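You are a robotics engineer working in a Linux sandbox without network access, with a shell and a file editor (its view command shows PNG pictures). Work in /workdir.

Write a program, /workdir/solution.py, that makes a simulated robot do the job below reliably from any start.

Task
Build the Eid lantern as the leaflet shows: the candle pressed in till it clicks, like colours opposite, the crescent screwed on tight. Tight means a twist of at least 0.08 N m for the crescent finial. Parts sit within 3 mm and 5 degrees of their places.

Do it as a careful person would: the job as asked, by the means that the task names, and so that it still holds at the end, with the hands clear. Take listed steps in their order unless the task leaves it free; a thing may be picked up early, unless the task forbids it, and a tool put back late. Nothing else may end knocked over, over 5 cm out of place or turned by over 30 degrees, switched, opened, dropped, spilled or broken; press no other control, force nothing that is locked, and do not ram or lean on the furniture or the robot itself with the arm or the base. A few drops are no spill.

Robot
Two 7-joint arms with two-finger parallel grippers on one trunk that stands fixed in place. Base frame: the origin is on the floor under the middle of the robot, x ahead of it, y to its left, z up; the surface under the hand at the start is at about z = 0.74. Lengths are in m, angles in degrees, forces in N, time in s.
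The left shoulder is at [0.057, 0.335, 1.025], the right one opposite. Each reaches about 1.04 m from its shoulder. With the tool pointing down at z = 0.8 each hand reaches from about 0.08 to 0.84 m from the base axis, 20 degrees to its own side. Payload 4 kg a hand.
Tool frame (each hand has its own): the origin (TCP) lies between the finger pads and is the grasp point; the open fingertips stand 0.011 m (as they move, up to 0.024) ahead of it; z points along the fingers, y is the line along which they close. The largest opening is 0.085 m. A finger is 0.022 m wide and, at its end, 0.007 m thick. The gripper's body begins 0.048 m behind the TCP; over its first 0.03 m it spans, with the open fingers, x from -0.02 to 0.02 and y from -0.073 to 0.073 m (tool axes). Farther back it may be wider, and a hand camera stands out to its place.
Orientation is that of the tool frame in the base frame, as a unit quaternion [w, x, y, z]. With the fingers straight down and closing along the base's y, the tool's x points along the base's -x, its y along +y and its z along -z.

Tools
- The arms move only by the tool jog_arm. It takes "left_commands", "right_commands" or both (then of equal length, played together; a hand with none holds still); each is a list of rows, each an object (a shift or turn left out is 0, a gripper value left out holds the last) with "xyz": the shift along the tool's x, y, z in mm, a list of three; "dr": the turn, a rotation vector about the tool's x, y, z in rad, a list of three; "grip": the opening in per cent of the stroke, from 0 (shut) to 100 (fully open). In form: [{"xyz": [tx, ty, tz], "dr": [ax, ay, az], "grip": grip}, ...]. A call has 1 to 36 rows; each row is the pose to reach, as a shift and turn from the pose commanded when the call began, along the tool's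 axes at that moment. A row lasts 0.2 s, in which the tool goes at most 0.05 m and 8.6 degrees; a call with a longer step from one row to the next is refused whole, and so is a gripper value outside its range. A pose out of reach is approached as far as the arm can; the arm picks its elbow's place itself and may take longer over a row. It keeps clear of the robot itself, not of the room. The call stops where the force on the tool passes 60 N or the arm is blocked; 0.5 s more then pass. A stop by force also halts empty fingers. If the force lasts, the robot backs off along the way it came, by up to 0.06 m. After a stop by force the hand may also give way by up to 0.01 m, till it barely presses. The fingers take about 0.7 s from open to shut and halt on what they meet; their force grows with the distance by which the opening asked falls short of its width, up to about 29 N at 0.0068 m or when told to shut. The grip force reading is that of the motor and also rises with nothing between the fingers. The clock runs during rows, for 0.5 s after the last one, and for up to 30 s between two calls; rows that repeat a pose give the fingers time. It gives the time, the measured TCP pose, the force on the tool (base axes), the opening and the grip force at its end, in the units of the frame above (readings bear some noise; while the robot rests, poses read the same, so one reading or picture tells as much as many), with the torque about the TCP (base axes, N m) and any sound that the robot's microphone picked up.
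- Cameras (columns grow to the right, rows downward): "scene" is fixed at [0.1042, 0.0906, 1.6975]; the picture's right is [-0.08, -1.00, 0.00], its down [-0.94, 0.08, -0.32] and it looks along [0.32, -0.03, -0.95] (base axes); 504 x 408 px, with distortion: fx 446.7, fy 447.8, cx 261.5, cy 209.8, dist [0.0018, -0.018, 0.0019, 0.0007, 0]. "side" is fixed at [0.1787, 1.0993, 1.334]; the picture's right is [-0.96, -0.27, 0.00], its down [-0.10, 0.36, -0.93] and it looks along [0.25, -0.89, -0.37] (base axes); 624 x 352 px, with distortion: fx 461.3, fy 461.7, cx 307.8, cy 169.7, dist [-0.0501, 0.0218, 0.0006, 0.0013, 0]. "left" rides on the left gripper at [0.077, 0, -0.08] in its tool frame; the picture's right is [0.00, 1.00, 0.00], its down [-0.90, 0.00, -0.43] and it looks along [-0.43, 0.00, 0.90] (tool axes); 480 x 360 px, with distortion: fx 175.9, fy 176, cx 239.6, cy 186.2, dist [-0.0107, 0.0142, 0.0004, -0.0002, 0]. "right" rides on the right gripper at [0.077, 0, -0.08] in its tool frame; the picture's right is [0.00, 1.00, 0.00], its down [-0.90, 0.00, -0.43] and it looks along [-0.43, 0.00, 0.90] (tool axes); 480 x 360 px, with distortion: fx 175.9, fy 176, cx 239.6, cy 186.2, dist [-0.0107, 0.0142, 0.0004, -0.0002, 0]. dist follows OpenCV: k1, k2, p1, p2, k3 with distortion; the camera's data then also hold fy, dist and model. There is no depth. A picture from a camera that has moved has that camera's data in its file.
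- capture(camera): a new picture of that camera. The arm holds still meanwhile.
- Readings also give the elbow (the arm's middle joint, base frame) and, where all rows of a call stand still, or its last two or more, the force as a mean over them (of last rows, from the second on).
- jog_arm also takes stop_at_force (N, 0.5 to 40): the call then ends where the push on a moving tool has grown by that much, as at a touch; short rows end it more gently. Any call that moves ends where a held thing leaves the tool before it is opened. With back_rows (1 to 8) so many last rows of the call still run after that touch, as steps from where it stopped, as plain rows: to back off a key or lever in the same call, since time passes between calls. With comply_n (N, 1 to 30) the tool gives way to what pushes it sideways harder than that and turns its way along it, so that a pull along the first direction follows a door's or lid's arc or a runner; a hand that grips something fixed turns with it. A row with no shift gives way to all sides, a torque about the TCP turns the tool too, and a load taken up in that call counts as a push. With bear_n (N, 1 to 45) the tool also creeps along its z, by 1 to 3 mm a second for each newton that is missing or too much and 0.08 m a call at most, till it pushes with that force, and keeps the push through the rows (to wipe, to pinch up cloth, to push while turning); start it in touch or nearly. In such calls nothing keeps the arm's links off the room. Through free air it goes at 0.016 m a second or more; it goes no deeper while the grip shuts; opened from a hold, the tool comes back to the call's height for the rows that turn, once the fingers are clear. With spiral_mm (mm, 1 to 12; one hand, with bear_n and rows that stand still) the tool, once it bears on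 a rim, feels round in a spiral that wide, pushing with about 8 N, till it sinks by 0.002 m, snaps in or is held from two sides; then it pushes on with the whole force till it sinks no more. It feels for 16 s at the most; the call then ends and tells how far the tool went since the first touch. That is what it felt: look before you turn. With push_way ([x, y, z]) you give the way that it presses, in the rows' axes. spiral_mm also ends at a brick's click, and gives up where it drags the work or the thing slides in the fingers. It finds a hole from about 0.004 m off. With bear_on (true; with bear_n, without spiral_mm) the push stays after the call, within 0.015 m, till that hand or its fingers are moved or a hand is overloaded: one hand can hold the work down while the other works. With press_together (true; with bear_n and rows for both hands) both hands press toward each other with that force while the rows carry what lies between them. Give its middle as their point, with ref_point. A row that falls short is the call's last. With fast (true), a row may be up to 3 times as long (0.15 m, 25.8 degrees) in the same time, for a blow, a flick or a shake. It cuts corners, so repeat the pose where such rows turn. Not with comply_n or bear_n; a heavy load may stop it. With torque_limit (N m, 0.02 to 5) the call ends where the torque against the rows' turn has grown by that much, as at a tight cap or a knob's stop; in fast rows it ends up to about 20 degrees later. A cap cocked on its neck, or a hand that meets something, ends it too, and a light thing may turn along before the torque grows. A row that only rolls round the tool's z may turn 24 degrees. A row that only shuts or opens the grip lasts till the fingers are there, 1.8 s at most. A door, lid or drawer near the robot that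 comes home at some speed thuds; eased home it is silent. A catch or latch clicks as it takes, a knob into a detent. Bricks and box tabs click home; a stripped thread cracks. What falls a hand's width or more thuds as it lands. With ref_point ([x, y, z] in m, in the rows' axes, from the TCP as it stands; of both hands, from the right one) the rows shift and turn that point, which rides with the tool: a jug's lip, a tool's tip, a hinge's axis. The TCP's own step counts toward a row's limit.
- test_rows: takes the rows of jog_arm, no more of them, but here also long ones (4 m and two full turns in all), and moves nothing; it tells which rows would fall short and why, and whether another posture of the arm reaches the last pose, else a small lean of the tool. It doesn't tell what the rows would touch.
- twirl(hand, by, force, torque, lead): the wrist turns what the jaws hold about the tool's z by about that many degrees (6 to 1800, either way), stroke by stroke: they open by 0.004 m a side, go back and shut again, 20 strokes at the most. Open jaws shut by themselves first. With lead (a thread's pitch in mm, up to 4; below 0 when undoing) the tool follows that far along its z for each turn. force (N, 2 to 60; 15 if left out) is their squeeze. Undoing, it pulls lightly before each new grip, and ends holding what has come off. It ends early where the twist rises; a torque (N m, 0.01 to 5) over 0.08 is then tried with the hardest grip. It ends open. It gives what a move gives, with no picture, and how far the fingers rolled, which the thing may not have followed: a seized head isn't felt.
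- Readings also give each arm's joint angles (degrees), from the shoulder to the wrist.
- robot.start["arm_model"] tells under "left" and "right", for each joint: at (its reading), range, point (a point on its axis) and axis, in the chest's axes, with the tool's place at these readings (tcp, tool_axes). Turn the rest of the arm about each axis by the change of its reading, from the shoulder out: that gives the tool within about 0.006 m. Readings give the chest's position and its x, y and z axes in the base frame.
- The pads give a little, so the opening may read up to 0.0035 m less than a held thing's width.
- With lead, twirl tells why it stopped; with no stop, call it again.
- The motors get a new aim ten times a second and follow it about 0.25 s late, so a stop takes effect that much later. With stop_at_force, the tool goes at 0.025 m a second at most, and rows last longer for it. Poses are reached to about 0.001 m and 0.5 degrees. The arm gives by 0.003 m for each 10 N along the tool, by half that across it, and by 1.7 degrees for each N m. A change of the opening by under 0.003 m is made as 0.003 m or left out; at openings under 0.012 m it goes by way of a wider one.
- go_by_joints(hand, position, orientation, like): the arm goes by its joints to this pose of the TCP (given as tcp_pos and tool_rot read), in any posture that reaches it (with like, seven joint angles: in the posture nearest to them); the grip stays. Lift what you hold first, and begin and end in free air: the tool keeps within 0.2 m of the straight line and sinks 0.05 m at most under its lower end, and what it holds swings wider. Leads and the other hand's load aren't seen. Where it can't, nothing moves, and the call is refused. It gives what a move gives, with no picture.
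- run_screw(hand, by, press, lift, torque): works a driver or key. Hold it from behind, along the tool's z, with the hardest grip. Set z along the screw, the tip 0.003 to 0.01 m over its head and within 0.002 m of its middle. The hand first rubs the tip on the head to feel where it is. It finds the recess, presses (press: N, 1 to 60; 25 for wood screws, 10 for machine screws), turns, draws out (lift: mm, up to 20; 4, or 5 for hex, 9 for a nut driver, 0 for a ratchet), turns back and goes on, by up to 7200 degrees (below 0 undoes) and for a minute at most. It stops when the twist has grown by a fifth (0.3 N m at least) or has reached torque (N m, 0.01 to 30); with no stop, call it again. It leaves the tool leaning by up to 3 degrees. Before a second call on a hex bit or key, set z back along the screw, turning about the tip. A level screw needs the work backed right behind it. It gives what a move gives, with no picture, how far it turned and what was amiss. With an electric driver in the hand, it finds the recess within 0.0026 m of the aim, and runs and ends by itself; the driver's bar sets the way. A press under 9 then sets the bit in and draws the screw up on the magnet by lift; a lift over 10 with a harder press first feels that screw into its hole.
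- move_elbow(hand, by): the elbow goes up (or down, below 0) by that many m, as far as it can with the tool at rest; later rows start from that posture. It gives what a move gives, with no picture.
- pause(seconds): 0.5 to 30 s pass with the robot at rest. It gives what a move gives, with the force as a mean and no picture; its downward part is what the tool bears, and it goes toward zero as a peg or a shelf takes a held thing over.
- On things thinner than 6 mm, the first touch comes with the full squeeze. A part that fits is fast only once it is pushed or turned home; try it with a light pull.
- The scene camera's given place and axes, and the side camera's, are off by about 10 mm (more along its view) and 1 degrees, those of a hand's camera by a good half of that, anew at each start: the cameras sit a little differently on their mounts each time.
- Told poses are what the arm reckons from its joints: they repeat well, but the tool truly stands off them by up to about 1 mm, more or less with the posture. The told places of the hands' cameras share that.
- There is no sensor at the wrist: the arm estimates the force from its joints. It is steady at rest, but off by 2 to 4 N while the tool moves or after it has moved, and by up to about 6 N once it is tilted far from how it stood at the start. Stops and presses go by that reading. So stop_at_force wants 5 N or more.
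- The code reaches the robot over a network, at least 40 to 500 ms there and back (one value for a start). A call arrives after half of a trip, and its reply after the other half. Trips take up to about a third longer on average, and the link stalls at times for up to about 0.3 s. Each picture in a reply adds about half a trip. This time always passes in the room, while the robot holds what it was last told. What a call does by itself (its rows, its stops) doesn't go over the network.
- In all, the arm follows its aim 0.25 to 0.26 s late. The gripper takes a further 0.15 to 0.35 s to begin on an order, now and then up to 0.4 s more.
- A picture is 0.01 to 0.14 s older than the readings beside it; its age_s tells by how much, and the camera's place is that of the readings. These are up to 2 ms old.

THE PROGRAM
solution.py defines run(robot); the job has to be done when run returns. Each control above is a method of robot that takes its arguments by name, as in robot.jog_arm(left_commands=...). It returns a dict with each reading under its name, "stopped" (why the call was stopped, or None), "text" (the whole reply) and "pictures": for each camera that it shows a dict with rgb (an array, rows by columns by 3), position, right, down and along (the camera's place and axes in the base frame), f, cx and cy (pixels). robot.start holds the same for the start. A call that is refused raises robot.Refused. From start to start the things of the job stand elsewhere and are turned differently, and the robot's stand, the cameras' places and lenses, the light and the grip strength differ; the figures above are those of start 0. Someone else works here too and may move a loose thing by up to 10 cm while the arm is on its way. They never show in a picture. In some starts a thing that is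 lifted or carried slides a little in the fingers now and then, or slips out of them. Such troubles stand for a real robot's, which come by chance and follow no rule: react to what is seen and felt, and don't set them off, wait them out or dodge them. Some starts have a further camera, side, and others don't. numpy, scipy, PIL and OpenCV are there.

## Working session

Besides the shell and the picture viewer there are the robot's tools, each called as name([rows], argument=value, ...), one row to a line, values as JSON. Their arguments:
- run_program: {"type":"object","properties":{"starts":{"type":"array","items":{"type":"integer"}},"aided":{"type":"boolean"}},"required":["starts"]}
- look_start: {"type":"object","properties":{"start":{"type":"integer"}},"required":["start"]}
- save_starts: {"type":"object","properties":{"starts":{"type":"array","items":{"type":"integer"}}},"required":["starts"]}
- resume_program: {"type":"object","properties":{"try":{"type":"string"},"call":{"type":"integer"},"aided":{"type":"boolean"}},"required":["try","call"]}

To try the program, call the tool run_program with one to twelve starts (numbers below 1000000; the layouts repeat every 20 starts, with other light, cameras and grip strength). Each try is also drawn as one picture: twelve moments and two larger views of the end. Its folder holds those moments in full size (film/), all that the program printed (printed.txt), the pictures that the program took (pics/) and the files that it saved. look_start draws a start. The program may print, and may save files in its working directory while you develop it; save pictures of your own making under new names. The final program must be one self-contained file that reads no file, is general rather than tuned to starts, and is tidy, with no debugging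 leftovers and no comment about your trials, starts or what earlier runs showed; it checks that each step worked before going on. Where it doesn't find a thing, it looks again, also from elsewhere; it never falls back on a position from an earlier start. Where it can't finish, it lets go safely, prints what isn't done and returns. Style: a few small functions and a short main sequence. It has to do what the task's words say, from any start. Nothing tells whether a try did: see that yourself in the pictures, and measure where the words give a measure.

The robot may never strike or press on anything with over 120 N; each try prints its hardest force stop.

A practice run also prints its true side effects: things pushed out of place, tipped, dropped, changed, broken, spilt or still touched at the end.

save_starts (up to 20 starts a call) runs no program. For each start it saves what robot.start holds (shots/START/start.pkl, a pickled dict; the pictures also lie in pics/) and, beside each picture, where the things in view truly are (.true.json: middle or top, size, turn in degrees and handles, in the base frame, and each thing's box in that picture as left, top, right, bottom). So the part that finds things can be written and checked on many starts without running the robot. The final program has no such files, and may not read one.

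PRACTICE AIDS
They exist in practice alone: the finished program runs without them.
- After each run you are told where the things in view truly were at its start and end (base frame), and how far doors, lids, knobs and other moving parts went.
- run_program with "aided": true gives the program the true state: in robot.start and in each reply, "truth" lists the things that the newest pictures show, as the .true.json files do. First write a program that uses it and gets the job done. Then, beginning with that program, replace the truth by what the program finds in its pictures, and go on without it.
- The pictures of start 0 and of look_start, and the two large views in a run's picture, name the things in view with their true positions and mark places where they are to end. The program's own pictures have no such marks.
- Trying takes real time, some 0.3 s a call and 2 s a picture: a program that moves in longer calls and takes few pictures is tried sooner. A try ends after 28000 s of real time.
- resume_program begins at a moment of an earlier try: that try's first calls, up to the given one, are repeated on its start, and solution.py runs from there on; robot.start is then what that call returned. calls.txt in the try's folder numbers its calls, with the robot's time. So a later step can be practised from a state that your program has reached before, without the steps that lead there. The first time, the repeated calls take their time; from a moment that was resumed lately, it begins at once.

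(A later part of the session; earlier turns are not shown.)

View /workdir/runs/015_start0/film.png

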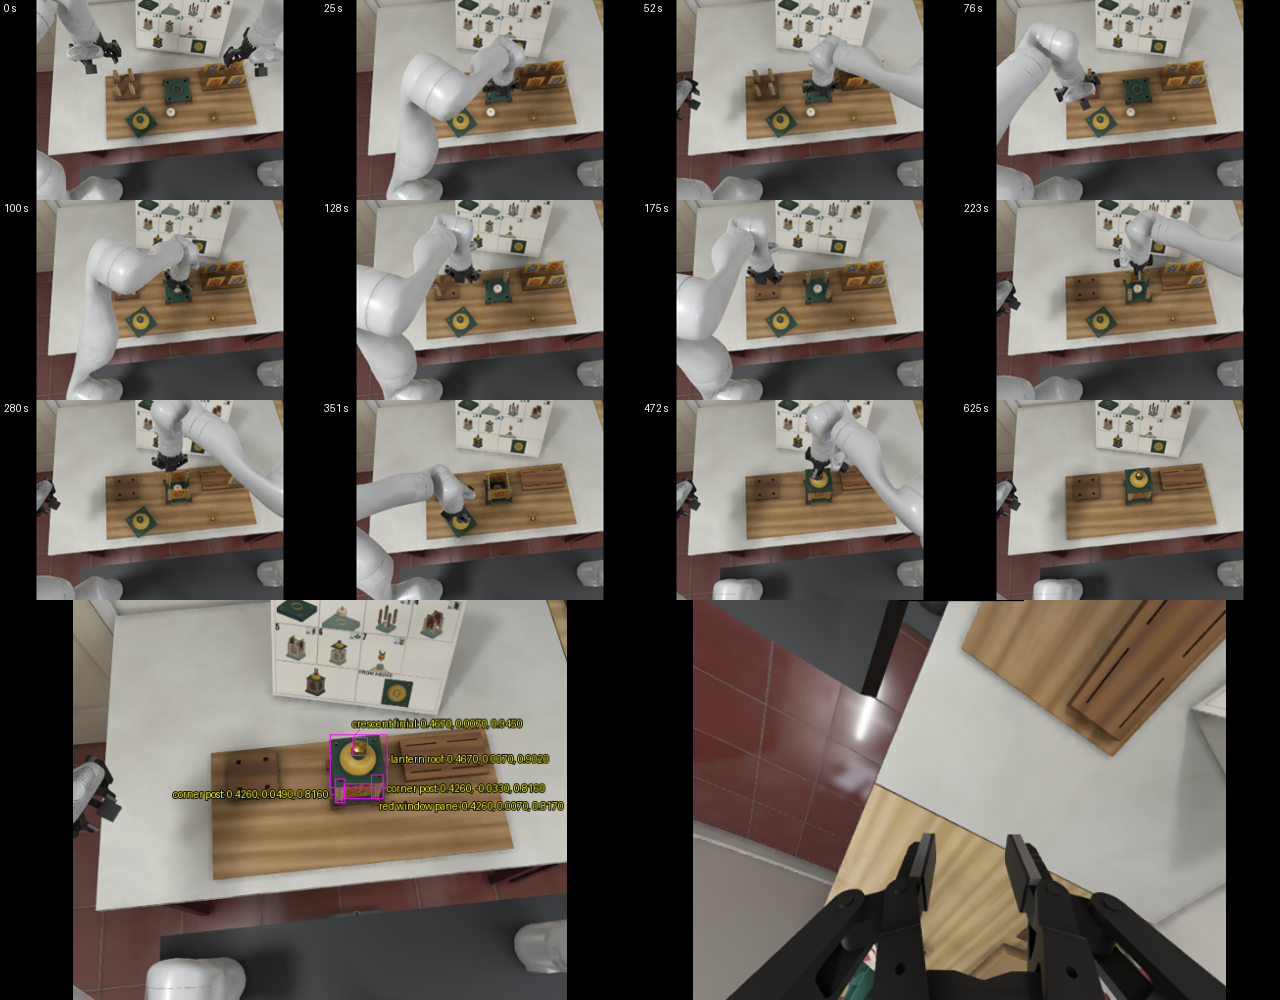

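run_program(starts=[1,2,5,7], aided=true)

```text
start 1: the program ran to its end; ended at 300 s after 202 calls; force stops 0; side effects: none; picture: runs/016_start1/film.png
truly, at the start (base frame, m): corner post middle [0.422, 0.177, 0.812], turned -90.0 degrees; corner post middle [0.422, 0.112, 0.812], turned -90.0 degrees; corner post middle [0.492, 0.177, 0.812], turned -90.0 degrees; corner post middle [0.492, 0.112, 0.812], turned -90.0 degrees; red window pane middle [0.422, -0.263, 0.797], turned -90.0 degrees; blue window pane middle [0.422, -0.363, 0.797], turned -90.0 degrees; red window pane middle [0.492, -0.363, 0.797], turned -90.0 degrees; blue window pane middle [0.492, -0.263, 0.797], turned -90.0 degrees; lantern roof middle [0.281, 0.06, 0.778], turned 86.0 degrees; battery candle middle [0.26, -0.284, 0.764], turned -62.0 degrees; crescent finial middle [0.268, -0.149, 0.759], turned 16.0 degrees; leaflet middle [0.698, -0.105, 0.873], turned -102.0 degrees; lantern base middle [0.417, -0.093, 0.759], turned -90.0 degrees; lantern jig middle [0.377, -0.093, 0.751], turned -90.0 degrees
truly, at the end (base frame, m): corner post middle [0.457, -0.052, 0.816], turned -90.0 degrees; corner post middle [0.457, -0.133, 0.816], turned -90.0 degrees; corner post middle [0.492, 0.118, 0.77], turned -3.0 degrees; corner post middle [0.375, -0.134, 0.816], turned -90.0 degrees; red window pane middle [0.422, -0.263, 0.797], turned -90.0 degrees; blue window pane middle [0.422, -0.363, 0.797], turned -90.0 degrees; red window pane middle [0.492, -0.363, 0.797], turned -90.0 degrees; blue window pane middle [0.492, -0.263, 0.797], turned -90.0 degrees; lantern roof middle [0.28, 0.06, 0.778], turned 86.0 degrees; battery candle middle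 [0.416, -0.093, 0.785], turned -56.0 degrees; crescent finial middle [0.27, -0.149, 0.759], turned 17.0 degrees
0.64 0.516 [-0.1 -0.0 -0.5 0.0 0.0 0.0]  TRUE [-40.0 42.0 830.0] y-89.0 t2
 215 #40 REMEDY {'spiral_mm': 5} 12.6  the tool's z of: [190.0, -270.0]
the left tool went since the first touch: [-0.0052, 0.0029, -0.0009]
chest position: [-0.0002, -0.0, 1.0249]
chest axes: [[1.0, 0.0, 0.0001], [0.0, 1.0, 0.0001], [-0.0001, -0.0001, 1.0]] 
 215 #41 hold 0.666 0.497 [0.1 0.0 -1.5 -0.0 0.0 -0.0]  TRUE [-45.0 46.0 830.0] y-89.0 t4
 218 #41 REMEDY {} 10.8  142.4]
right_elbow: [0.0849, -0.3678, 1.443]
left joints allow a turn about the tool's z of: [190.0, -270.0]
chest position: [-0.0003, -0.0, 1.0249]
chest axes: [[1.0, 0.0, 0.0003], [0.0, 1.0, 0.0], [-0.0003, 0.0, 1.0]] 
 218 #42 hold 0.689 0.501 [-0.1 0.0 -0.0 -0.0 0.0 0.0]  TRUE [-45.0 46.0 830.0] y-89.0 t5
Trying again: the post does not go home.
 230 #44 inspect post 0.146 [73.4 265.6 773.1 -0.7 0.6 0.7]  TRUE [75.0 211.0 770.0] y-3.0 t90
 234 #46 inspect post 0.184 [73.9 261.4 773.0 -0.7 0.6 0.7]  TRUE [75.0 211.0 770.0] y-3.0 t90
Trying again: the post is not to be found.
 239 #48 inspect post 0.0426 [75.2 267.5 773.1 -0.7 0.6 0.7]  TRUE [75.0 211.0 770.0] y-3.0 t90
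 245 #50 inspect post 0.021 [74.5 267.9 773.1 -0.7 0.6 0.7]  TRUE [75.0 211.0 770.0] y-3.0 t90
Trying again: the post is not to be found.
 251 #52 inspect post 0.0383 [75.2 267.6 773.1 -0.7 0.6 0.7]  TRUE [75.0 211.0 770.0] y-3.0 t90
 257 #54 inspect post 0.0194 [74.4 268.0 773.1 -0.7 0.6 0.7]  TRUE [75.0 211.0 770.0] y-3.0 t90
Trying again: the post is not to be found.
 261 #56 inspect post 0.024 [74.2 267.9 773.1 -0.7 0.6 0.7]  TRUE [75.0 211.0 770.0] y-3.0 t90
 266 #58 inspect post 0.182 [73.5 263.9 773.1 -0.7 0.6 0.7]  TRUE [75.0 211.0 770.0] y-3.0 t90
Trying again: the post is not to be found.
 270 #60 inspect post 0.0647 [73.2 273.3 773.2 -0.7 0.6 0.7]  TRUE [75.0 211.0 770.0] y-3.0 t90
 275 #62 inspect post 0.0271 [73.6 267.8 773.1 -0.7 0.6 0.7]  TRUE [75.0 211.0 770.0] y-3.0 t90
Trying again: the post is not to be found.
 279 #64 inspect post 0.0202 [74.9 269.5 773.1 -0.7 0.6 0.7]  TRUE [75.0 211.0 770.0] y-3.0 t90
 285 #66 inspect post 0.0413 [75.1 267.6 773.1 -0.7 0.6 0.7]  TRUE [75.0 211.0 770.0] y-3.0 t90
Trying again: the post is not to be found.
 290 #68 inspect post 0.0138 [75.3 275.0 773.2 -0.7 0.6 0.7]  TRUE [75.0 211.0 770.0] y-3.0 t90
 295 #70 inspect post 0.044 [75.4 267.0 773.1 -0.7 0.6 0.7]  TRUE [75.0 211.0 770.0] y-3.0 t90
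Trying again: the post is not to be found.
The lantern is not finished: the post could not be fitted.

start 2: the program crashed; ended at 539 s after 303 calls; force stops 0; side effects: none; picture: runs/016_start2/film.png
truly, at the start (base frame, m): corner post middle [0.472, 0.227, 0.812], turned -90.0 degrees; corner post middle [0.472, 0.162, 0.812], turned -90.0 degrees; corner post middle [0.542, 0.227, 0.812], turned -90.0 degrees; corner post middle [0.542, 0.162, 0.812], turned -90.0 degrees; red window pane middle [0.472, -0.213, 0.797], turned -90.0 degrees; blue window pane middle [0.472, -0.313, 0.797], turned -90.0 degrees; red window pane middle [0.542, -0.313, 0.797], turned -90.0 degrees; blue window pane middle [0.542, -0.213, 0.797], turned -90.0 degrees; lantern roof middle [0.293, 0.202, 0.778], turned -82.0 degrees; battery candle middle [0.306, -0.332, 0.764], turned 70.0 degrees; crescent finial middle [0.339, 0.014, 0.759], turned 19.0 degrees; lantern base middle [0.467, -0.043, 0.759], turned -90.0 degrees; lantern jig middle [0.427, -0.043, 0.751], turned -90.0 degrees; leaflet middle [0.766, -0.025, 0.873], turned -105.0 degrees
truly, at the end (base frame, m): corner post middle [0.509, -0.001, 0.816], turned -90.0 degrees; corner post middle [0.508, -0.083, 0.816], turned -90.0 degrees; corner post middle [0.427, -0.001, 0.816], turned -90.0 degrees; corner post middle [0.427, -0.083, 0.816], turned -90.0 degrees; red window pane middle [0.509, -0.042, 0.817], turned -91.0 degrees; blue window pane middle [0.468, -0.083, 0.817], turned 179.0 degrees; red window pane middle [0.427, -0.042, 0.817], turned -91.0 degrees; blue window pane middle [0.468, -0.001, 0.817], turned 179.0 degrees; lantern roof middle [0.468, -0.042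, 0.902], turned -91.0 degrees; battery candle middle [0.467, -0.042, 0.785], turned 63.0 degrees; crescent finial middle [0.468, -0.042, 0.949], turned -57.0 degrees; lantern base middle [0.467, -0.042, 0.759], turned -90.0 degrees; lantern jig middle [0.427, -0.043, 0.751], turned -90.0 degrees; leaflet middle [0.766, -0.025, 0.873], turned -105.0 degrees
.0 -0.2 0.0] stopped in row 2 (left hand): force False 
 425 #69 tilted 0.656 [-162.2 167.7 759.4 60.2 4.5 92.3] 
 425 #69 inspect finial 0.647 [-162.2 167.6 759.0 60.0 0.0 90.0]  TRUE [-145.0 158.0 759.0] y60.0 t90
 425 #69 plan finial left 8.75 [150.0 -28.0 0.0] [-0.1 0.2 0.8 60.0 62.0 -0.0] True 
 437 #70 at grip 0.331 [0.7 0.0 0.4 -0.0 -2.4 -0.0] 
 439 #70 gripped 0.0256 [0.0 0.6 0.1 0.0 0.0 -0.0] 
 445 #71 hold 0.463 0.463 [0.1 0.0 0.0 -0.0 0.0 0.0]  TRUE [-151.0 160.0 811.0] y-39.0 t0
 447 #71 near [0.2 -0.7 21.2 0.1 -0.0 -0.0]  TRUE [-151.0 159.0 786.0] y-39.0 t0
 449 #71 lowered [0.3 0.4 -0.0 0.1 -0.1 0.1] stopped in row 2 (left hand): force False 
 460 #73 tilted 0.716 [-150.7 159.5 745.0 -39.2 0.4 -0.2] 
 460 #73 inspect finial 0.718 [-150.6 159.4 746.0 -38.3 -0.1 0.1]  TRUE [-150.0 160.0 765.0] y-40.0 t0
 460 #73 plan finial left 10.7 [141.7 0.1 -0.1] [0.0 0.0 1.0 120.2 0.0 0.0] True 
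 468 #74 at grip 0.658 [0.5 -0.3 0.0 -0.1 0.0 0.0] 
 470 #74 gripped 0.0259 [0.4 -0.0 -0.1 0.0 0.0 0.0] 
 473 #75 hold 0.649 0.649 [-0.0 0.1 0.5 0.0 0.0 -0.0]  TRUE [0.0 0.0 983.0] y-61.0 t0
 473 #75 base now 0.677 [0.4 0.7 -0.0 0.2 0.0 0.0] 
 475 #75 near [0.1 0.3 13.6 -0.1 -0.3 0.0]  TRUE [1.0 1.0 964.0] y-62.0 t0
 476 #75 lowered [0.4 0.2 1.4 -0.1 0.2 -0.1] stopped in row 2 (left hand): force False 
 525 #75 twirl None 720 [1.5 1.8 958.2 -59.9 -0.4 -0.2]  TRUE [1.0 1.0 949.0] y-57.0 t0
Trying again: the left arm fell short (None).
Trying again: the left arm fell short (None).
Trying again: the left arm fell short (None).
Trying again: the left arm fell short (None).
Trying again: the left arm fell short (None).
Trying again: the left arm fell short (None).
The lantern is not finished: the finial could not be fitted.
Traceback (most recent call last):
  File "solution.py", line 894, in run
    job.busy.park()
    ~~~~~~~~~~~~~^^
  File "solution.py", line 448, in park
    self.go(*self.route(self.pose(), inverse(self.origin) @ frame(0.36, 0.47 * self.sign, 1.02, 60 * self.sign)))
    ~~~~~~~^^^^^^^^^^^^^^^^^^^^^^^^^^^^^^^^^^^^^^^^^^^^^^^^^^^^^^^^^^^^^^^^^^^^^^^^^^^^^^^^^^^^^^^^^^^^^^^^^^^^^^
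  File "solution.py", line 440, in go
    raise Missed(f'the {self.side} arm fell short ({reply["stopped"]})')
<run_path>.Missed: the left arm fell short (None)

start 5: the program ran to its end; ended at 415 s after 270 calls; force stops 0; side effects: none; picture: runs/016_start5/film.png
truly, at the start (base frame, m): corner post middle [0.522, 0.177, 0.812], turned -90.0 degrees; corner post middle [0.522, 0.112, 0.812], turned -90.0 degrees; corner post middle [0.592, 0.177, 0.812], turned -90.0 degrees; corner post middle [0.592, 0.112, 0.812], turned -90.0 degrees; red window pane middle [0.522, -0.263, 0.797], turned -90.0 degrees; blue window pane middle [0.522, -0.363, 0.797], turned -90.0 degrees; red window pane middle [0.592, -0.363, 0.797], turned -90.0 degrees; blue window pane middle [0.592, -0.263, 0.797], turned -90.0 degrees; lantern roof middle [0.39, 0.083, 0.778], turned 89.0 degrees; battery candle middle [0.481, -0.273, 0.764], turned -134.0 degrees; crescent finial middle [0.348, -0.078, 0.759], turned -139.0 degrees; lantern jig middle [0.477, -0.093, 0.751], turned -90.0 degrees; lantern base middle [0.517, -0.093, 0.759], turned -90.0 degrees; leaflet middle [0.805, -0.122, 0.873], turned -85.0 degrees
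truly, at the end (base frame, m): corner post middle [0.558, -0.052, 0.816], turned -89.0 degrees; corner post middle [0.558, -0.134, 0.816], turned -90.0 degrees; corner post middle [0.476, -0.052, 0.816], turned -90.0 degrees; corner post middle [0.476, -0.134, 0.816], turned -90.0 degrees; red window pane middle [0.559, -0.094, 0.817], turned -90.0 degrees; blue window pane middle [0.472, -0.363, 0.757], turned -90.0 degrees; red window pane middle [0.476, -0.093, 0.817], turned -90.0 degrees; blue window pane middle [0.517, -0.053, 0.817], turned 180.0 degrees; lantern roof middle [0.389, 0.083, 0.778], turned 89.0 degrees; battery candle middle [0.517, -0.093, 0.785], turned -73.0 degrees; crescent finial middle [0.349, -0.076, 0.759], turned -139.0 degrees
08.4 -0.2 -0.2 0.1]  TRUE [0.0 41.0 925.0] y180.0 t0
 318 #51 lowered [-0.4 -0.7 -0.1 -0.1 0.2 -0.3] stopped in row 4 (right hand): force False 
 331 #53 inspect blue pane 0.372 [-0.2 40.1 766.4 -0.5 0.0 0.0]  TRUE [0.0 40.0 817.0] y180.0 t0
 341 #55 inspect blue pane 0.61 [3.8 -270.3 746.0 90.0 0.0 0.0]  TRUE [5.0 -270.0 797.0] y-90.0 t0
 341 #55 plan blue pane right 15 [-90.0 0.0 0.0] [-0.0 -0.0 0.9 -180.1 0.0 0.0] True 
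 349 #55 gripped 0.0027 [-0.0 0.0 0.2 0.0 0.0 0.0] 
Trying again: the right arm fell short (stopped in row 5 (right hand): the held thing left the tool; the commanded pose is now the measured one).
 356 #57 inspect blue pane 0.0128 [3.2 -271.3 746.0 90.0 0.0 0.0]  TRUE [-45.0 -270.0 757.0] y-90.0 t101
 360 #59 inspect blue pane 0.00433 [3.2 -271.6 746.0 90.0 0.0 0.0]  TRUE [-45.0 -270.0 757.0] y-90.0 t101
Trying again: the blue pane is not to be found.
 365 #61 inspect blue pane 0.00353 [3.0 -271.7 746.0 90.0 0.0 0.0]  TRUE [-45.0 -270.0 757.0] y-90.0 t101
 369 #63 inspect blue pane 0.00623 [3.0 -271.9 746.0 90.0 0.0 0.0]  TRUE [-45.0 -270.0 757.0] y-90.0 t101
Trying again: the blue pane is not to be found.
 373 #65 inspect blue pane 0.0117 [2.8 -272.0 746.0 90.0 0.0 0.0]  TRUE [-45.0 -270.0 757.0] y-90.0 t101
 378 #67 inspect blue pane 0.0189 [2.6 -272.1 746.0 90.0 0.0 0.0]  TRUE [-45.0 -270.0 757.0] y-90.0 t101
Trying again: the blue pane is not to be found.
 382 #69 inspect blue pane 0.0124 [2.8 -271.7 746.0 90.0 0.0 0.0]  TRUE [-45.0 -270.0 757.0] y-90.0 t101
 386 #71 inspect blue pane 0.0126 [3.0 -271.7 746.0 90.0 0.0 0.0]  TRUE [-45.0 -270.0 757.0] y-90.0 t101
Trying again: the blue pane is not to be found.
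 391 #73 inspect blue pane 0.00453 [2.9 -271.7 746.0 90.0 0.0 0.0]  TRUE [-45.0 -270.0 757.0] y-90.0 t101
 395 #75 inspect blue pane 0.0245 [2.5 -271.8 746.0 90.0 0.0 0.0]  TRUE [-45.0 -270.0 757.0] y-90.0 t101
Trying again: the blue pane is not to be found.
 399 #77 inspect blue pane 0.0178 [2.5 -271.7 746.0 90.0 0.0 0.0]  TRUE [-45.0 -270.0 757.0] y-90.0 t101
 404 #79 inspect blue pane 0.0217 [2.8 -271.9 746.0 90.0 0.0 0.0]  TRUE [-45.0 -270.0 757.0] y-90.0 t101
Trying again: the blue pane is not to be found.
 408 #81 inspect blue pane 0.00394 [3.5 -271.8 746.0 90.0 0.0 0.0]  TRUE [-45.0 -270.0 757.0] y-90.0 t101
 412 #83 inspect blue pane 0.0145 [2.9 -271.9 746.0 90.0 0.0 0.0]  TRUE [-45.0 -270.0 757.0] y-90.0 t101
Trying again: the blue pane is not to be found.
The lantern is not finished: the blue pane could not be fitted.

start 7: the program ran to its end; ended at 485 s after 259 calls; force stops 0; side effects: none; picture: runs/016_start7/film.png
truly, at the start (base frame, m): corner post middle [0.572, 0.227, 0.812], turned -90.0 degrees; corner post middle [0.572, 0.162, 0.812], turned -90.0 degrees; corner post middle [0.642, 0.227, 0.812], turned -90.0 degrees; corner post middle [0.642, 0.162, 0.812], turned -90.0 degrees; red window pane middle [0.572, -0.213, 0.797], turned -90.0 degrees; blue window pane middle [0.572, -0.313, 0.797], turned -90.0 degrees; red window pane middle [0.642, -0.313, 0.797], turned -90.0 degrees; blue window pane middle [0.642, -0.213, 0.797], turned -90.0 degrees; lantern roof middle [0.398, 0.086, 0.778], turned -96.0 degrees; battery candle middle [0.401, -0.255, 0.764], turned -68.0 degrees; crescent finial middle [0.498, -0.281, 0.759], turned 30.0 degrees; lantern base middle [0.567, -0.043, 0.759], turned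 -90.0 degrees; lantern jig middle [0.527, -0.043, 0.751], turned -90.0 degrees; leaflet middle [0.871, -0.148, 0.873], turned -76.0 degrees
truly, at the end (base frame, m): corner post middle [0.572, 0.226, 0.812], turned -90.0 degrees; corner post middle [0.624, -0.145, 0.768], turned -90.0 degrees; corner post middle [0.641, 0.226, 0.812], turned -90.0 degrees; corner post middle [0.628, 0.063, 0.754], turned -151.0 degrees; red window pane middle [0.607, -0.289, 0.776], turned -180.0 degrees; blue window pane middle [0.571, -0.348, 0.805], turned -88.0 degrees; red window pane middle [0.643, -0.315, 0.797], turned -90.0 degrees; blue window pane middle [0.643, -0.215, 0.797], turned -90.0 degrees; lantern roof middle [0.398, 0.084, 0.778], turned -96.0 degrees; battery candle middle [0.565, -0.046, 0.785], turned -38.0 degrees; crescent finial middle [0.5, -0.282, 0.759], turned 30.0 degrees
.9 0.0 0.0] True 
 398 #63 at grip 0.61 [0.0 -0.7 0.0 -0.6 0.0 0.0] 
 399 #63 gripped 0.016 [-0.0 -1.6 0.9 0.0 0.0 0.0] 
 402 #64 hold 0.69 0.415 [0.3 0.0 -0.5 -0.0 0.0 -0.0]  TRUE [-40.0 -40.0 854.0] y-90.0 t0
 402 #64 base now 0.105 [-0.0 0.3 0.0 -1.2 0.0 0.0] 
 404 #64 near [-0.3 0.5 19.1 0.1 0.0 -0.2]  TRUE [-42.0 -39.0 834.0] y-90.0 t0
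 406 #64 lowered [0.3 -1.2 15.1 0.1 0.0 -0.2] stopped in row 2 (left hand): force False 
 406 #65 hold 0.667 0.425 [-0.5 0.0 -1.0 -0.0 0.0 0.0]  TRUE [-41.0 -40.0 830.0] y-90.0 t1
 423 #65 REMEDY {'spiral_mm': 5} 13.4 about the tool's z of: [160.0, -250.0]
the left tool went since the first touch: [-0.0051, 0.0027, -0.0006]
chest position: [-0.0002, 0.0001, 1.0249]
chest axes: [[1.0, 0.0, 0.0001], [0.0, 1.0, 0.0], [-0.0001, 0.0, 1.0]] 
 423 #66 hold 0.671 0.437 [0.2 -0.0 2.0 -0.0 0.0 -0.0]  TRUE [-46.0 -39.0 830.0] y-90.0 t2
 426 #66 REMEDY {} 15.2 4.2]
right_elbow: [0.0651, -0.5601, 1.3771]
left joints allow a turn about the tool's z of: [160.0, -250.0]
chest position: [-0.0004, 0.0001, 1.0249]
chest axes: [[1.0, 0.0, 0.0004], [0.0, 1.0, 0.0], [-0.0004, 0.0, 1.0]] 
 426 #67 hold 0.658 0.43 [0.0 0.0 0.0 -0.0 0.0 0.0]  TRUE [-45.0 -39.0 830.0] y-90.0 t1
Trying again: the post does not go home.
 438 #69 inspect post -0.00961 [72.4 206.8 777.6 -1.5 1.0 0.8]  TRUE [74.0 269.0 812.0] y-90.0 t0
 443 #71 inspect post 0.00525 [75.9 205.4 777.5 -1.5 1.0 0.8]  TRUE [74.0 269.0 812.0] y-90.0 t0
Trying again: the post is not to be found.
 448 #73 inspect post 0.0114 [75.8 205.3 777.5 -1.5 1.0 0.8]  TRUE [74.0 269.0 812.0] y-90.0 t0
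 452 #75 inspect post 0.00189 [75.6 205.6 777.5 -1.5 1.0 0.8]  TRUE [74.0 269.0 812.0] y-90.0 t0
Trying again: the post is not to be found.
 456 #77 inspect post -0.024 [71.8 205.9 777.6 -1.5 1.0 0.8]  TRUE [74.0 269.0 812.0] y-90.0 t0
 461 #79 inspect post -0.000623 [75.7 205.8 777.5 -1.5 1.0 0.8]  TRUE [74.0 269.0 812.0] y-90.0 t0
Trying again: the post is not to be found.
 466 #81 inspect post -0.000866 [71.9 206.7 777.6 -1.5 1.0 0.8]  TRUE [74.0 269.0 812.0] y-90.0 t0
 471 #83 inspect post -0.00366 [71.2 204.2 777.6 -1.5 1.0 0.8]  TRUE [74.0 269.0 812.0] y-90.0 t0
Trying again: the post is not to be found.
 475 #85 inspect post -0.00508 [72.7 206.8 777.6 -1.5 1.0 0.8]  TRUE [74.0 269.0 812.0] y-90.0 t0
 480 #87 inspect post -3.46e-05 [75.9 205.4 777.5 -1.5 1.0 0.8]  TRUE [74.0 269.0 812.0] y-90.0 t0
Trying again: the post is not to be found.
The lantern is not finished: the post could not be fitted.
```

```bash
cd /workdir && for s in 1 7; do echo == $s; grep -v -E "^(right_|left|chest|the left tool)" runs/016_start$s/printed.txt | cut -c1-200 | head -100; done
```

```text
== 1
   9 #1 base left 0.744 [-61.4 -95.9 763.8 -0.2 -0.2 0.2] 
  12 #2 cal 0.739 
  14 #3 cal 0.832 
  17 #4 cal 0.73 
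  20 #5 cal 0.792 
  24 #6 cal 0.814 
  26 #7 cal 0.814 
  30 #8 cal 0.726 
  30 #8 tuned 0.122 [2.7 -1.0 -2.6 -0.1 0.2 -0.2] [416.9 -92.5 0.0 0.0 0.0 0.0] 
  38 #9 cal 0.747 
  40 #10 cal 0.819 
  43 #11 cal 0.668 
  46 #12 cal 0.795 
  50 #13 cal 0.797 
  52 #14 cal 0.779 
  56 #15 cal 0.747 
  56 #15 tuned 0.127 [1.0 1.7 -7.5 0.4 0.2 -0.3] [417.2 -93.2 0.0 -0.1 0.0 0.0] 
  60 #16 colours [40.0 -33.0 -31.0 44.0] 
  62 #17 survey 0 roof 0.739 [-136.0 153.5 746.0 -3.7 0.0 0.0] 
  62 #17 survey 0 candle 0.729 [-157.2 -190.6 746.0 -0.3 0.0 0.0] 
  62 #17 survey 0 finial 0.58 [-153.0 -38.3 759.0 14.9 0.0 90.0] 
  68 #18 survey 1 finial 0.597 [-154.6 -37.8 759.0 20.3 0.0 90.0] 
  75 #19 survey 2 finial 0.726 [-153.9 -37.1 759.0 16.3 0.0 90.0] 
  84 #21 tilted 0.817 [-156.7 -190.7 746.3 -3.5 -1.0 0.4] 
  84 #21 inspect candle 0.815 [-157.0 -190.7 746.0 -5.5 0.0 0.0]  TRUE [-157.0 -191.0 764.0] y-62.0 t0
  89 #21 plan candle left 15 [129.5 0.0 0.0] [0.0 0.0 0.8 135.0 0.0 0.0] True 
  98 #22 at grip 0.572 [0.5 -0.7 0.0 -0.1 0.0 0.0] 
 100 #22 gripped 0.0376 [1.1 -1.1 0.0 0.0 0.0 0.0] 
 103 #23 hold 0.459 0.459 [-0.0 -0.4 1.5 -0.0 0.0 0.0]  TRUE [-2.0 2.0 815.0] y-56.0 t0
 103 #23 base now 0.812 [0.2 -0.2 0.0 -0.0 0.0 0.0] 
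 105 #23 near [-1.0 0.5 10.7 0.1 -0.4 0.1]  TRUE [-2.0 2.0 794.0] y-56.0 t1
 107 #23 lowered [0.3 -0.7 1.5 0.1 0.1 -0.3] stopped in row 2 (left hand): force True 
 114 #25 inspect post 0.5 [4.8 204.8 762.0 -0.0 0.0 0.0]  TRUE [5.0 205.0 812.0] y-90.0 t0
 114 #25 plan post left 15 [90.0 0.0 0.0] [0.0 -0.0 0.9 90.0 0.0 0.0] True 
 123 #26 at grip 0.633 [0.6 -0.1 0.0 -0.1 0.0 0.0] 
 125 #26 gripped 0.0161 [0.0 0.4 0.3 0.0 0.0 0.0] 
 128 #27 hold 0.671 0.474 [-0.4 0.0 0.0 0.0 0.0 0.0]  TRUE [40.0 -42.0 855.0] y-90.0 t0
 128 #27 base now 0.776 [-0.5 0.5 0.0 0.1 0.0 0.0] 
 129 #27 near [0.4 0.6 19.1 0.1 -0.2 0.1]  TRUE [41.0 -40.0 835.0] y-90.0 t0
 131 #27 lowered [0.7 0.1 0.1 0.1 0.1 0.1] stopped in row 2 (left hand): force False 
 139 #29 inspect post 0.564 [75.0 204.8 762.0 -0.0 0.0 0.0]  TRUE [75.0 205.0 812.0] y-90.0 t0
 139 #29 plan post left 15 [90.0 0.0 0.0] [-0.0 -0.0 0.9 90.1 0.0 0.0] True 
 146 #30 at grip 0.601 [0.1 0.2 0.0 -0.2 0.0 0.0] 
 148 #30 gripped 0.0161 [0.0 0.9 1.0 0.0 0.0 0.0] 
 151 #31 hold 0.675 0.412 [-0.0 0.0 -0.5 0.0 0.0 -0.0]  TRUE [-40.0 -41.0 854.0] y-90.0 t0
 151 #31 base now 0.679 [0.3 0.5 0.0 0.2 0.0 0.0] 
 152 #31 near [0.2 1.0 19.2 0.3 -0.4 0.2]  TRUE [-41.0 -40.0 836.0] y-89.0 t1
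 154 #31 lowered [0.3 -0.1 -0.1 -0.1 0.1 -0.1] stopped in row 2 (left hand): force False 
 161 #33 inspect post 0.459 [4.9 269.5 762.0 0.0 0.0 0.0]  TRUE [5.0 270.0 812.0] y-90.0 t0
 161 #33 plan post left 15 [90.0 0.0 0.0] [0.0 0.0 0.9 90.2 0.0 0.0] True 
 168 #34 at grip 0.598 [0.1 0.3 0.0 -0.2 0.0 0.0] 
 169 #34 gripped 0.0161 [0.0 0.1 0.5 0.0 0.0 0.0] 
 172 #35 hold 0.69 0.517 [-0.3 -0.0 0.5 0.0 0.0 0.0]  TRUE [41.0 41.0 856.0] y-90.0 t0
 172 #35 base now 0.769 [-0.0 0.3 0.0 0.4 0.0 0.0] 
 174 #35 near [-0.5 1.1 18.8 -0.2 -0.2 -0.0]  TRUE [40.0 43.0 834.0] y-90.0 t0
 176 #35 lowered [0.2 -1.0 0.7 0.3 0.4 -0.2] stopped in row 2 (left hand): force False 
 183 #37 inspect post 0.571 [74.6 270.0 762.0 0.0 0.0 0.0]  TRUE [75.0 270.0 812.0] y-90.0 t0
 183 #37 plan post left 15 [90.0 0.0 0.0] [-0.0 0.0 0.9 90.4 0.0 0.0] True 
 190 #38 at grip 0.569 [0.3 -0.2 0.0 -0.6 0.0 0.0] 
 192 #38 gripped 0.0161 [-0.0 -0.4 -0.2 0.0 0.0 0.0] 
 195 #39 hold 0.662 0.548 [-0.1 -0.0 0.5 0.0 0.0 0.0]  TRUE [-42.0 42.0 856.0] y-90.0 t0
 195 #39 base now 0.713 [-0.4 -0.2 0.0 -0.0 0.0 0.0] 
 196 #39 near [-0.0 -0.8 19.4 -0.0 0.1 -0.2]  TRUE [-41.0 41.0 835.0] y-90.0 t0
 198 #39 lowered [1.6 1.0 14.1 0.5 -0.3 0.8] stopped in row 2 (left hand): force False 
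 198 #40 hold 0.64 0.516 [-0.1 -0.0 -0.5 0.0 0.0 0.0]  TRUE [-40.0 42.0 830.0] y-89.0 t2
 215 #40 REMEDY {'spiral_mm': 5} 12.6  the tool's z of: [190.0, -270.0]
 215 #41 hold 0.666 0.497 [0.1 0.0 -1.5 -0.0 0.0 -0.0]  TRUE [-45.0 46.0 830.0] y-89.0 t4
 218 #41 REMEDY {} 10.8  142.4]
 218 #42 hold 0.689 0.501 [-0.1 0.0 -0.0 -0.0 0.0 0.0]  TRUE [-45.0 46.0 830.0] y-89.0 t5
Trying again: the post does not go home.
 230 #44 inspect post 0.146 [73.4 265.6 773.1 -0.7 0.6 0.7]  TRUE [75.0 211.0 770.0] y-3.0 t90
 234 #46 inspect post 0.184 [73.9 261.4 773.0 -0.7 0.6 0.7]  TRUE [75.0 211.0 770.0] y-3.0 t90
Trying again: the post is not to be found.
 239 #48 inspect post 0.0426 [75.2 267.5 773.1 -0.7 0.6 0.7]  TRUE [75.0 211.0 770.0] y-3.0 t90
 245 #50 inspect post 0.021 [74.5 267.9 773.1 -0.7 0.6 0.7]  TRUE [75.0 211.0 770.0] y-3.0 t90
Trying again: the post is not to be found.
 251 #52 inspect post 0.0383 [75.2 267.6 773.1 -0.7 0.6 0.7]  TRUE [75.0 211.0 770.0] y-3.0 t90
 257 #54 inspect post 0.0194 [74.4 268.0 773.1 -0.7 0.6 0.7]  TRUE [75.0 211.0 770.0] y-3.0 t90
Trying again: the post is not to be found.
 261 #56 inspect post 0.024 [74.2 267.9 773.1 -0.7 0.6 0.7]  TRUE [75.0 211.0 770.0] y-3.0 t90
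 266 #58 inspect post 0.182 [73.5 263.9 773.1 -0.7 0.6 0.7]  TRUE [75.0 211.0 770.0] y-3.0 t90
Trying again: the post is not to be found.
 270 #60 inspect post 0.0647 [73.2 273.3 773.2 -0.7 0.6 0.7]  TRUE [75.0 211.0 770.0] y-3.0 t90
 275 #62 inspect post 0.0271 [73.6 267.8 773.1 -0.7 0.6 0.7]  TRUE [75.0 211.0 770.0] y-3.0 t90
Trying again: the post is not to be found.
 279 #64 inspect post 0.0202 [74.9 269.5 773.1 -0.7 0.6 0.7]  TRUE [75.0 211.0 770.0] y-3.0 t90
 285 #66 inspect post 0.0413 [75.1 267.6 773.1 -0.7 0.6 0.7]  TRUE [75.0 211.0 770.0] y-3.0 t90
Trying again: the post is not to be found.
 290 #68 inspect post 0.0138 [75.3 275.0 773.2 -0.7 0.6 0.7]  TRUE [75.0 211.0 770.0] y-3.0 t90
 295 #70 inspect post 0.044 [75.4 267.0 773.1 -0.7 0.6 0.7]  TRUE [75.0 211.0 770.0] y-3.0 t90
Trying again: the post is not to be found.
The lantern is not finished: the post could not be fitted.
== 7
  10 #1 base left 0.675 [85.5 -47.2 762.0 -0.1 0.4 -0.0] 
  12 #2 cal 0.722 
  14 #3 cal 0.771 
  18 #4 cal 0.689 
  21 #5 cal 0.798 
  25 #6 cal 0.806 
  27 #7 cal 0.795 
  27 #7 tuned 0.132 [2.7 0.9 -0.2 -0.0 0.1 -0.4] [566.9 -42.2 -0.9 0.0 0.0 0.0] 
  36 #8 cal 0.814 
  38 #9 cal 0.865 
  42 #10 cal 0.715 
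  45 #11 cal 0.853 
  49 #12 cal 0.812 
  51 #13 cal 0.847 
  51 #13 tuned 0.0994 [3.9 -1.6 -5.1 -0.3 0.2 -0.2] [568.0 -42.3 0.5 0.2 0.0 0.0] 
  57 #14 colours [46.0 -33.0 -25.0 48.0] 
  60 #15 survey 0 roof 0.801 [-168.9 129.9 746.0 -5.6 0.0 0.0] 
  60 #15 survey 0 candle 0.797 [-165.9 -210.5 746.0 -0.2 0.0 0.0] 
  60 #15 survey 0 finial 0.577 [-78.4 -221.6 759.0 31.3 0.0 90.0] 
  66 #16 survey 1 finial 0.637 [-77.9 -221.6 759.0 29.2 0.0 90.0] 
  74 #17 survey 2 finial 0.355 [83.7 -162.0 746.0 158.0 0.0 0.0] 
  86 #19 tilted 0.795 [-167.0 -211.3 745.4 2.8 -0.1 1.1] 
  86 #19 inspect candle 0.79 [-166.9 -211.6 746.0 1.5 0.0 0.0]  TRUE [-166.0 -212.0 764.0] y-68.0 t0
  86 #19 plan candle right 15 [-133.5 0.0 0.0] [0.0 0.0 0.8 -135.0 0.0 0.0] True 
  95 #20 at grip -0.0409 [0.3 -0.0 0.0 -0.0 0.0 0.0] 
Trying again: the candle has moved.
 100 #22 tilted 0.114 [-192.9 -242.6 752.2 -5.5 -9.9 -0.0] 
 100 #22 inspect candle 0.0545 [-192.9 -242.6 752.2 -5.5 -9.9 -0.0]  TRUE [-121.0 -296.0 764.0] y-63.0 t0
 104 #23 survey 0 candle 0.64 [-121.9 -293.3 746.0 -1.0 0.0 0.0] 
 109 #24 survey 1 candle 0.868 [-122.3 -295.1 746.0 -5.1 0.0 0.0] 
 118 #26 tilted 0.819 [-122.4 -295.9 745.5 -1.5 0.1 -0.3] 
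 118 #26 inspect candle 0.82 [-122.2 -295.9 746.0 -2.8 0.0 0.0]  TRUE [-121.0 -296.0 764.0] y-63.0 t0
 118 #26 plan candle right 15 [-137.8 0.0 0.0] [0.0 0.0 0.8 -135.0 0.0 0.0] True 
 126 #27 at grip 0.631 [0.2 0.6 0.0 0.1 0.0 0.0] 
 128 #27 gripped 0.038 [0.3 0.3 0.6 0.0 0.0 0.0] 
 132 #28 hold 0.615 0.615 [0.6 -0.4 -0.5 0.0 0.0 -0.0]  TRUE [1.0 0.0 814.0] y-60.0 t1
 132 #28 base now 0.866 [0.0 -0.2 0.0 -0.1 0.0 0.0] 
 133 #28 near [-0.2 0.0 10.4 -0.1 0.2 -0.2]  TRUE [-1.0 0.0 795.0] y-60.0 t0
Trying again: the right arm fell short (None).
 138 #29 hold 0.415 0.415 [-1.7 -1.4 -1.5 -0.0 0.0 0.0]  TRUE [-123.0 -295.0 798.0] y-56.0 t12
 140 #29 near [-1.5 0.1 30.6 -0.1 0.4 -0.0]  TRUE [-121.0 -294.0 797.0] y-56.0 t10
 140 #29 lowered [-1.5 0.1 30.6 -0.1 0.4 -0.0] stopped in row 2 (right hand): force False 
 148 #31 tilted 0.794 [-115.3 -294.0 777.6 6.0 -3.8 12.8] 
 148 #31 inspect candle 0.734 [-115.3 -294.0 777.6 6.0 -3.8 12.8]  TRUE [-115.0 -299.0 796.0] y-55.0 t14
 148 #31 plan candle right 15 [-129.2 11.7 -6.4] [0.0 -0.0 0.8 -135.1 0.0 0.0] True 
 159 #32 at grip 0.659 [0.1 -0.6 0.0 -0.0 0.0 -0.0] 
 161 #32 gripped 0.038 [-0.5 -0.5 0.6 0.0 0.0 0.0] 
 164 #33 hold 0.536 0.536 [0.2 -0.5 0.0 -0.0 0.0 0.0]  TRUE [2.0 -1.0 816.0] y-62.0 t2
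 164 #33 base now 0.13 [-0.8 -0.8 0.0 -1.0 0.0 0.0] 
 166 #33 near [0.0 0.3 11.2 -0.1 -0.1 0.3]  TRUE [0.0 1.0 795.0] y-62.0 t2
 168 #33 lowered [0.2 -0.3 8.8 -0.1 -0.5 -0.5] stopped in row 2 (right hand): force False 
 168 #34 hold 0.545 0.545 [0.6 0.2 -0.5 0.0 0.0 0.0]  TRUE [0.0 0.0 793.0] y-62.0 t0
 186 #34 REMEDY {'spiral_mm': 5} 3.87 out the tool's z of: [220.0, -190.0]
the right tool went since the first touch: [0.0016, -0.0023, -0.0044]
 186 #35 hold 0.526 0.6 [0.1 0.2 0.5 0.0 0.0 -0.0]  TRUE [1.0 -2.0 788.0] y-60.0 t4
 189 #35 REMEDY {} 4.36 4.6]
right joints allow a turn about the tool's z of: [220.0, -190.0]
 189 #36 hold 0.491 0.549 [0.3 0.3 0.5 -0.0 0.0 0.0]  TRUE [1.0 -2.0 788.0] y-60.0 t4
Trying again: the candle does not go home.
 200 #38 tilted 0.779 [-119.2 -297.8 777.2 15.0 -2.4 12.2] 
 200 #38 inspect candle 0.78 [-118.5 -297.7 777.9 13.7 -4.4 12.2]  TRUE [-118.0 -302.0 795.0] y-54.0 t14
 200 #38 plan candle right 15 [-136.5 9.9 -8.4] [0.0 -0.0 0.8 -120.1 0.0 0.0] True 
 208 #39 at grip 0.629 [0.3 0.2 0.0 0.1 0.0 -0.0] 
 210 #39 gripped 0.0376 [0.2 0.1 -0.0 0.0 0.0 0.0] 
 214 #40 hold 0.551 0.551 [0.0 -0.5 0.0 0.0 0.0 0.0]  TRUE [0.0 0.0 815.0] y-39.0 t1
 214 #40 base now -0.0267 [-0.1 0.0 0.0 -0.1 0.0 0.0] 
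 215 #40 near [-1.0 -0.5 10.3 -0.1 0.1 0.2]  TRUE [-1.0 -2.0 794.0] y-39.0 t1
 217 #40 lowered [0.6 -0.6 4.8 0.1 0.1 0.5] stopped in row 2 (right hand): force False 
 217 #41 hold 0.543 0.543 [-0.0 -0.3 0.5 0.0 0.0 0.0]  TRUE [1.0 -1.0 789.0] y-39.0 t3
 235 #41 REMEDY {'spiral_mm': 5} 0.516 ut the tool's z of: [240.0, -180.0]
the right tool went since the first touch: [-0.0036, -0.0021, -0.0047]
 237 #41 REMEDY {} 0.416 ight_elbow: [0.4109, -0.2721, 1.2502]
right joints allow a turn about the tool's z of: [240.0, -180.0]
Trying again: the right arm fell short (None).
 252 #43 inspect post 0.496 [4.6 203.2 762.0 -0.0 0.0 0.0]  TRUE [5.0 204.0 812.0] y-90.0 t0
 252 #43 plan post left 15 [90.0 15.0 0.0] [0.0 -0.0 0.9 89.9 15.0 0.0] True 
 262 #44 at grip 0.515 [-0.1 0.1 0.0 -0.5 0.0 0.0] 
 264 #44 gripped 0.016 [-0.0 -0.1 0.7 0.0 0.0 -0.0] 
 267 #45 hold 0.652 0.382 [0.2 0.0 0.0 0.0 0.0 -0.0]  TRUE [41.0 -41.0 854.0] y-90.0 t0
 267 #45 base now -0.0286 [0.1 -0.2 0.0 -0.1 0.0 0.0] 
 269 #45 near [0.1 -0.1 18.7 0.4 0.0 -0.1]  TRUE [41.0 -41.0 835.0] y-90.0 t0
 271 #45 lowered [0.7 -0.5 14.2 -0.1 -0.0 0.0] stopped in row 2 (left hand): force False 
 271 #46 hold 0.626 0.41 [-0.1 -0.0 -3.0 -0.0 0.0 -0.0]  TRUE [41.0 -42.0 830.0] y-90.0 t1
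 284 #46 REMEDY {'spiral_mm': 5} -3.65 tion: [-0.0001, 0.0001, 1.0249]
stopped in row 8 (left hand): it sank and bears again, or is held from two sides; the commanded pose is now the measured one 
 291 #48 inspect post 0.565 [74.4 203.5 762.0 0.0 0.0 0.0]  TRUE [74.0 204.0 812.0] y-90.0 t0
 291 #48 plan post left 15 [90.0 0.0 0.0] [-0.0 -0.0 0.9 89.9 0.0 0.0] True 
 299 #49 at grip 0.626 [0.0 0.0 0.0 -0.6 0.0 0.0] 
 301 #49 gripped 0.016 [-0.0 -0.6 0.6 0.0 0.0 0.0] 
 304 #50 hold 0.678 0.409 [0.1 0.0 -1.0 -0.0 0.0 -0.0]  TRUE [-42.0 -41.0 855.0] y-90.0 t1
 304 #50 base now 0.0786 [-0.2 -0.3 0.0 -0.3 0.0 0.0] 
 305 #50 near [0.1 0.5 18.3 0.1 -0.1 -0.1]  TRUE [-41.0 -41.0 835.0] y-90.0 t1
 307 #50 lowered [0.4 -1.2 13.6 0.1 -0.1 -0.1] stopped in row 2 (left hand): force False 
 307 #51 hold 0.668 0.411 [-0.1 -0.0 0.0 -0.0 0.0 -0.0]  TRUE [-41.0 -42.0 830.0] y-90.0 t1
 325 #51 REMEDY {'spiral_mm': 5} 12.8 n about the tool's z of: [160.0, -240.0]
 325 #52 hold 0.651 0.396 [0.2 -0.0 2.0 0.0 0.0 -0.0]  TRUE [-39.0 -37.0 830.0] y-90.0 t1
 327 #52 REMEDY {} 14.5 ght_elbow: [0.0651, -0.5601, 1.3771]
 327 #53 hold 0.642 0.408 [-0.3 0.0 -0.0 0.0 0.0 0.0]  TRUE [-38.0 -37.0 830.0] y-90.0 t2
Trying again: the post does not go home.
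 340 #55 inspect post 0.523 [75.0 203.6 763.1 -0.7 -0.2 0.0]  TRUE [75.0 204.0 812.0] y-91.0 t0
```

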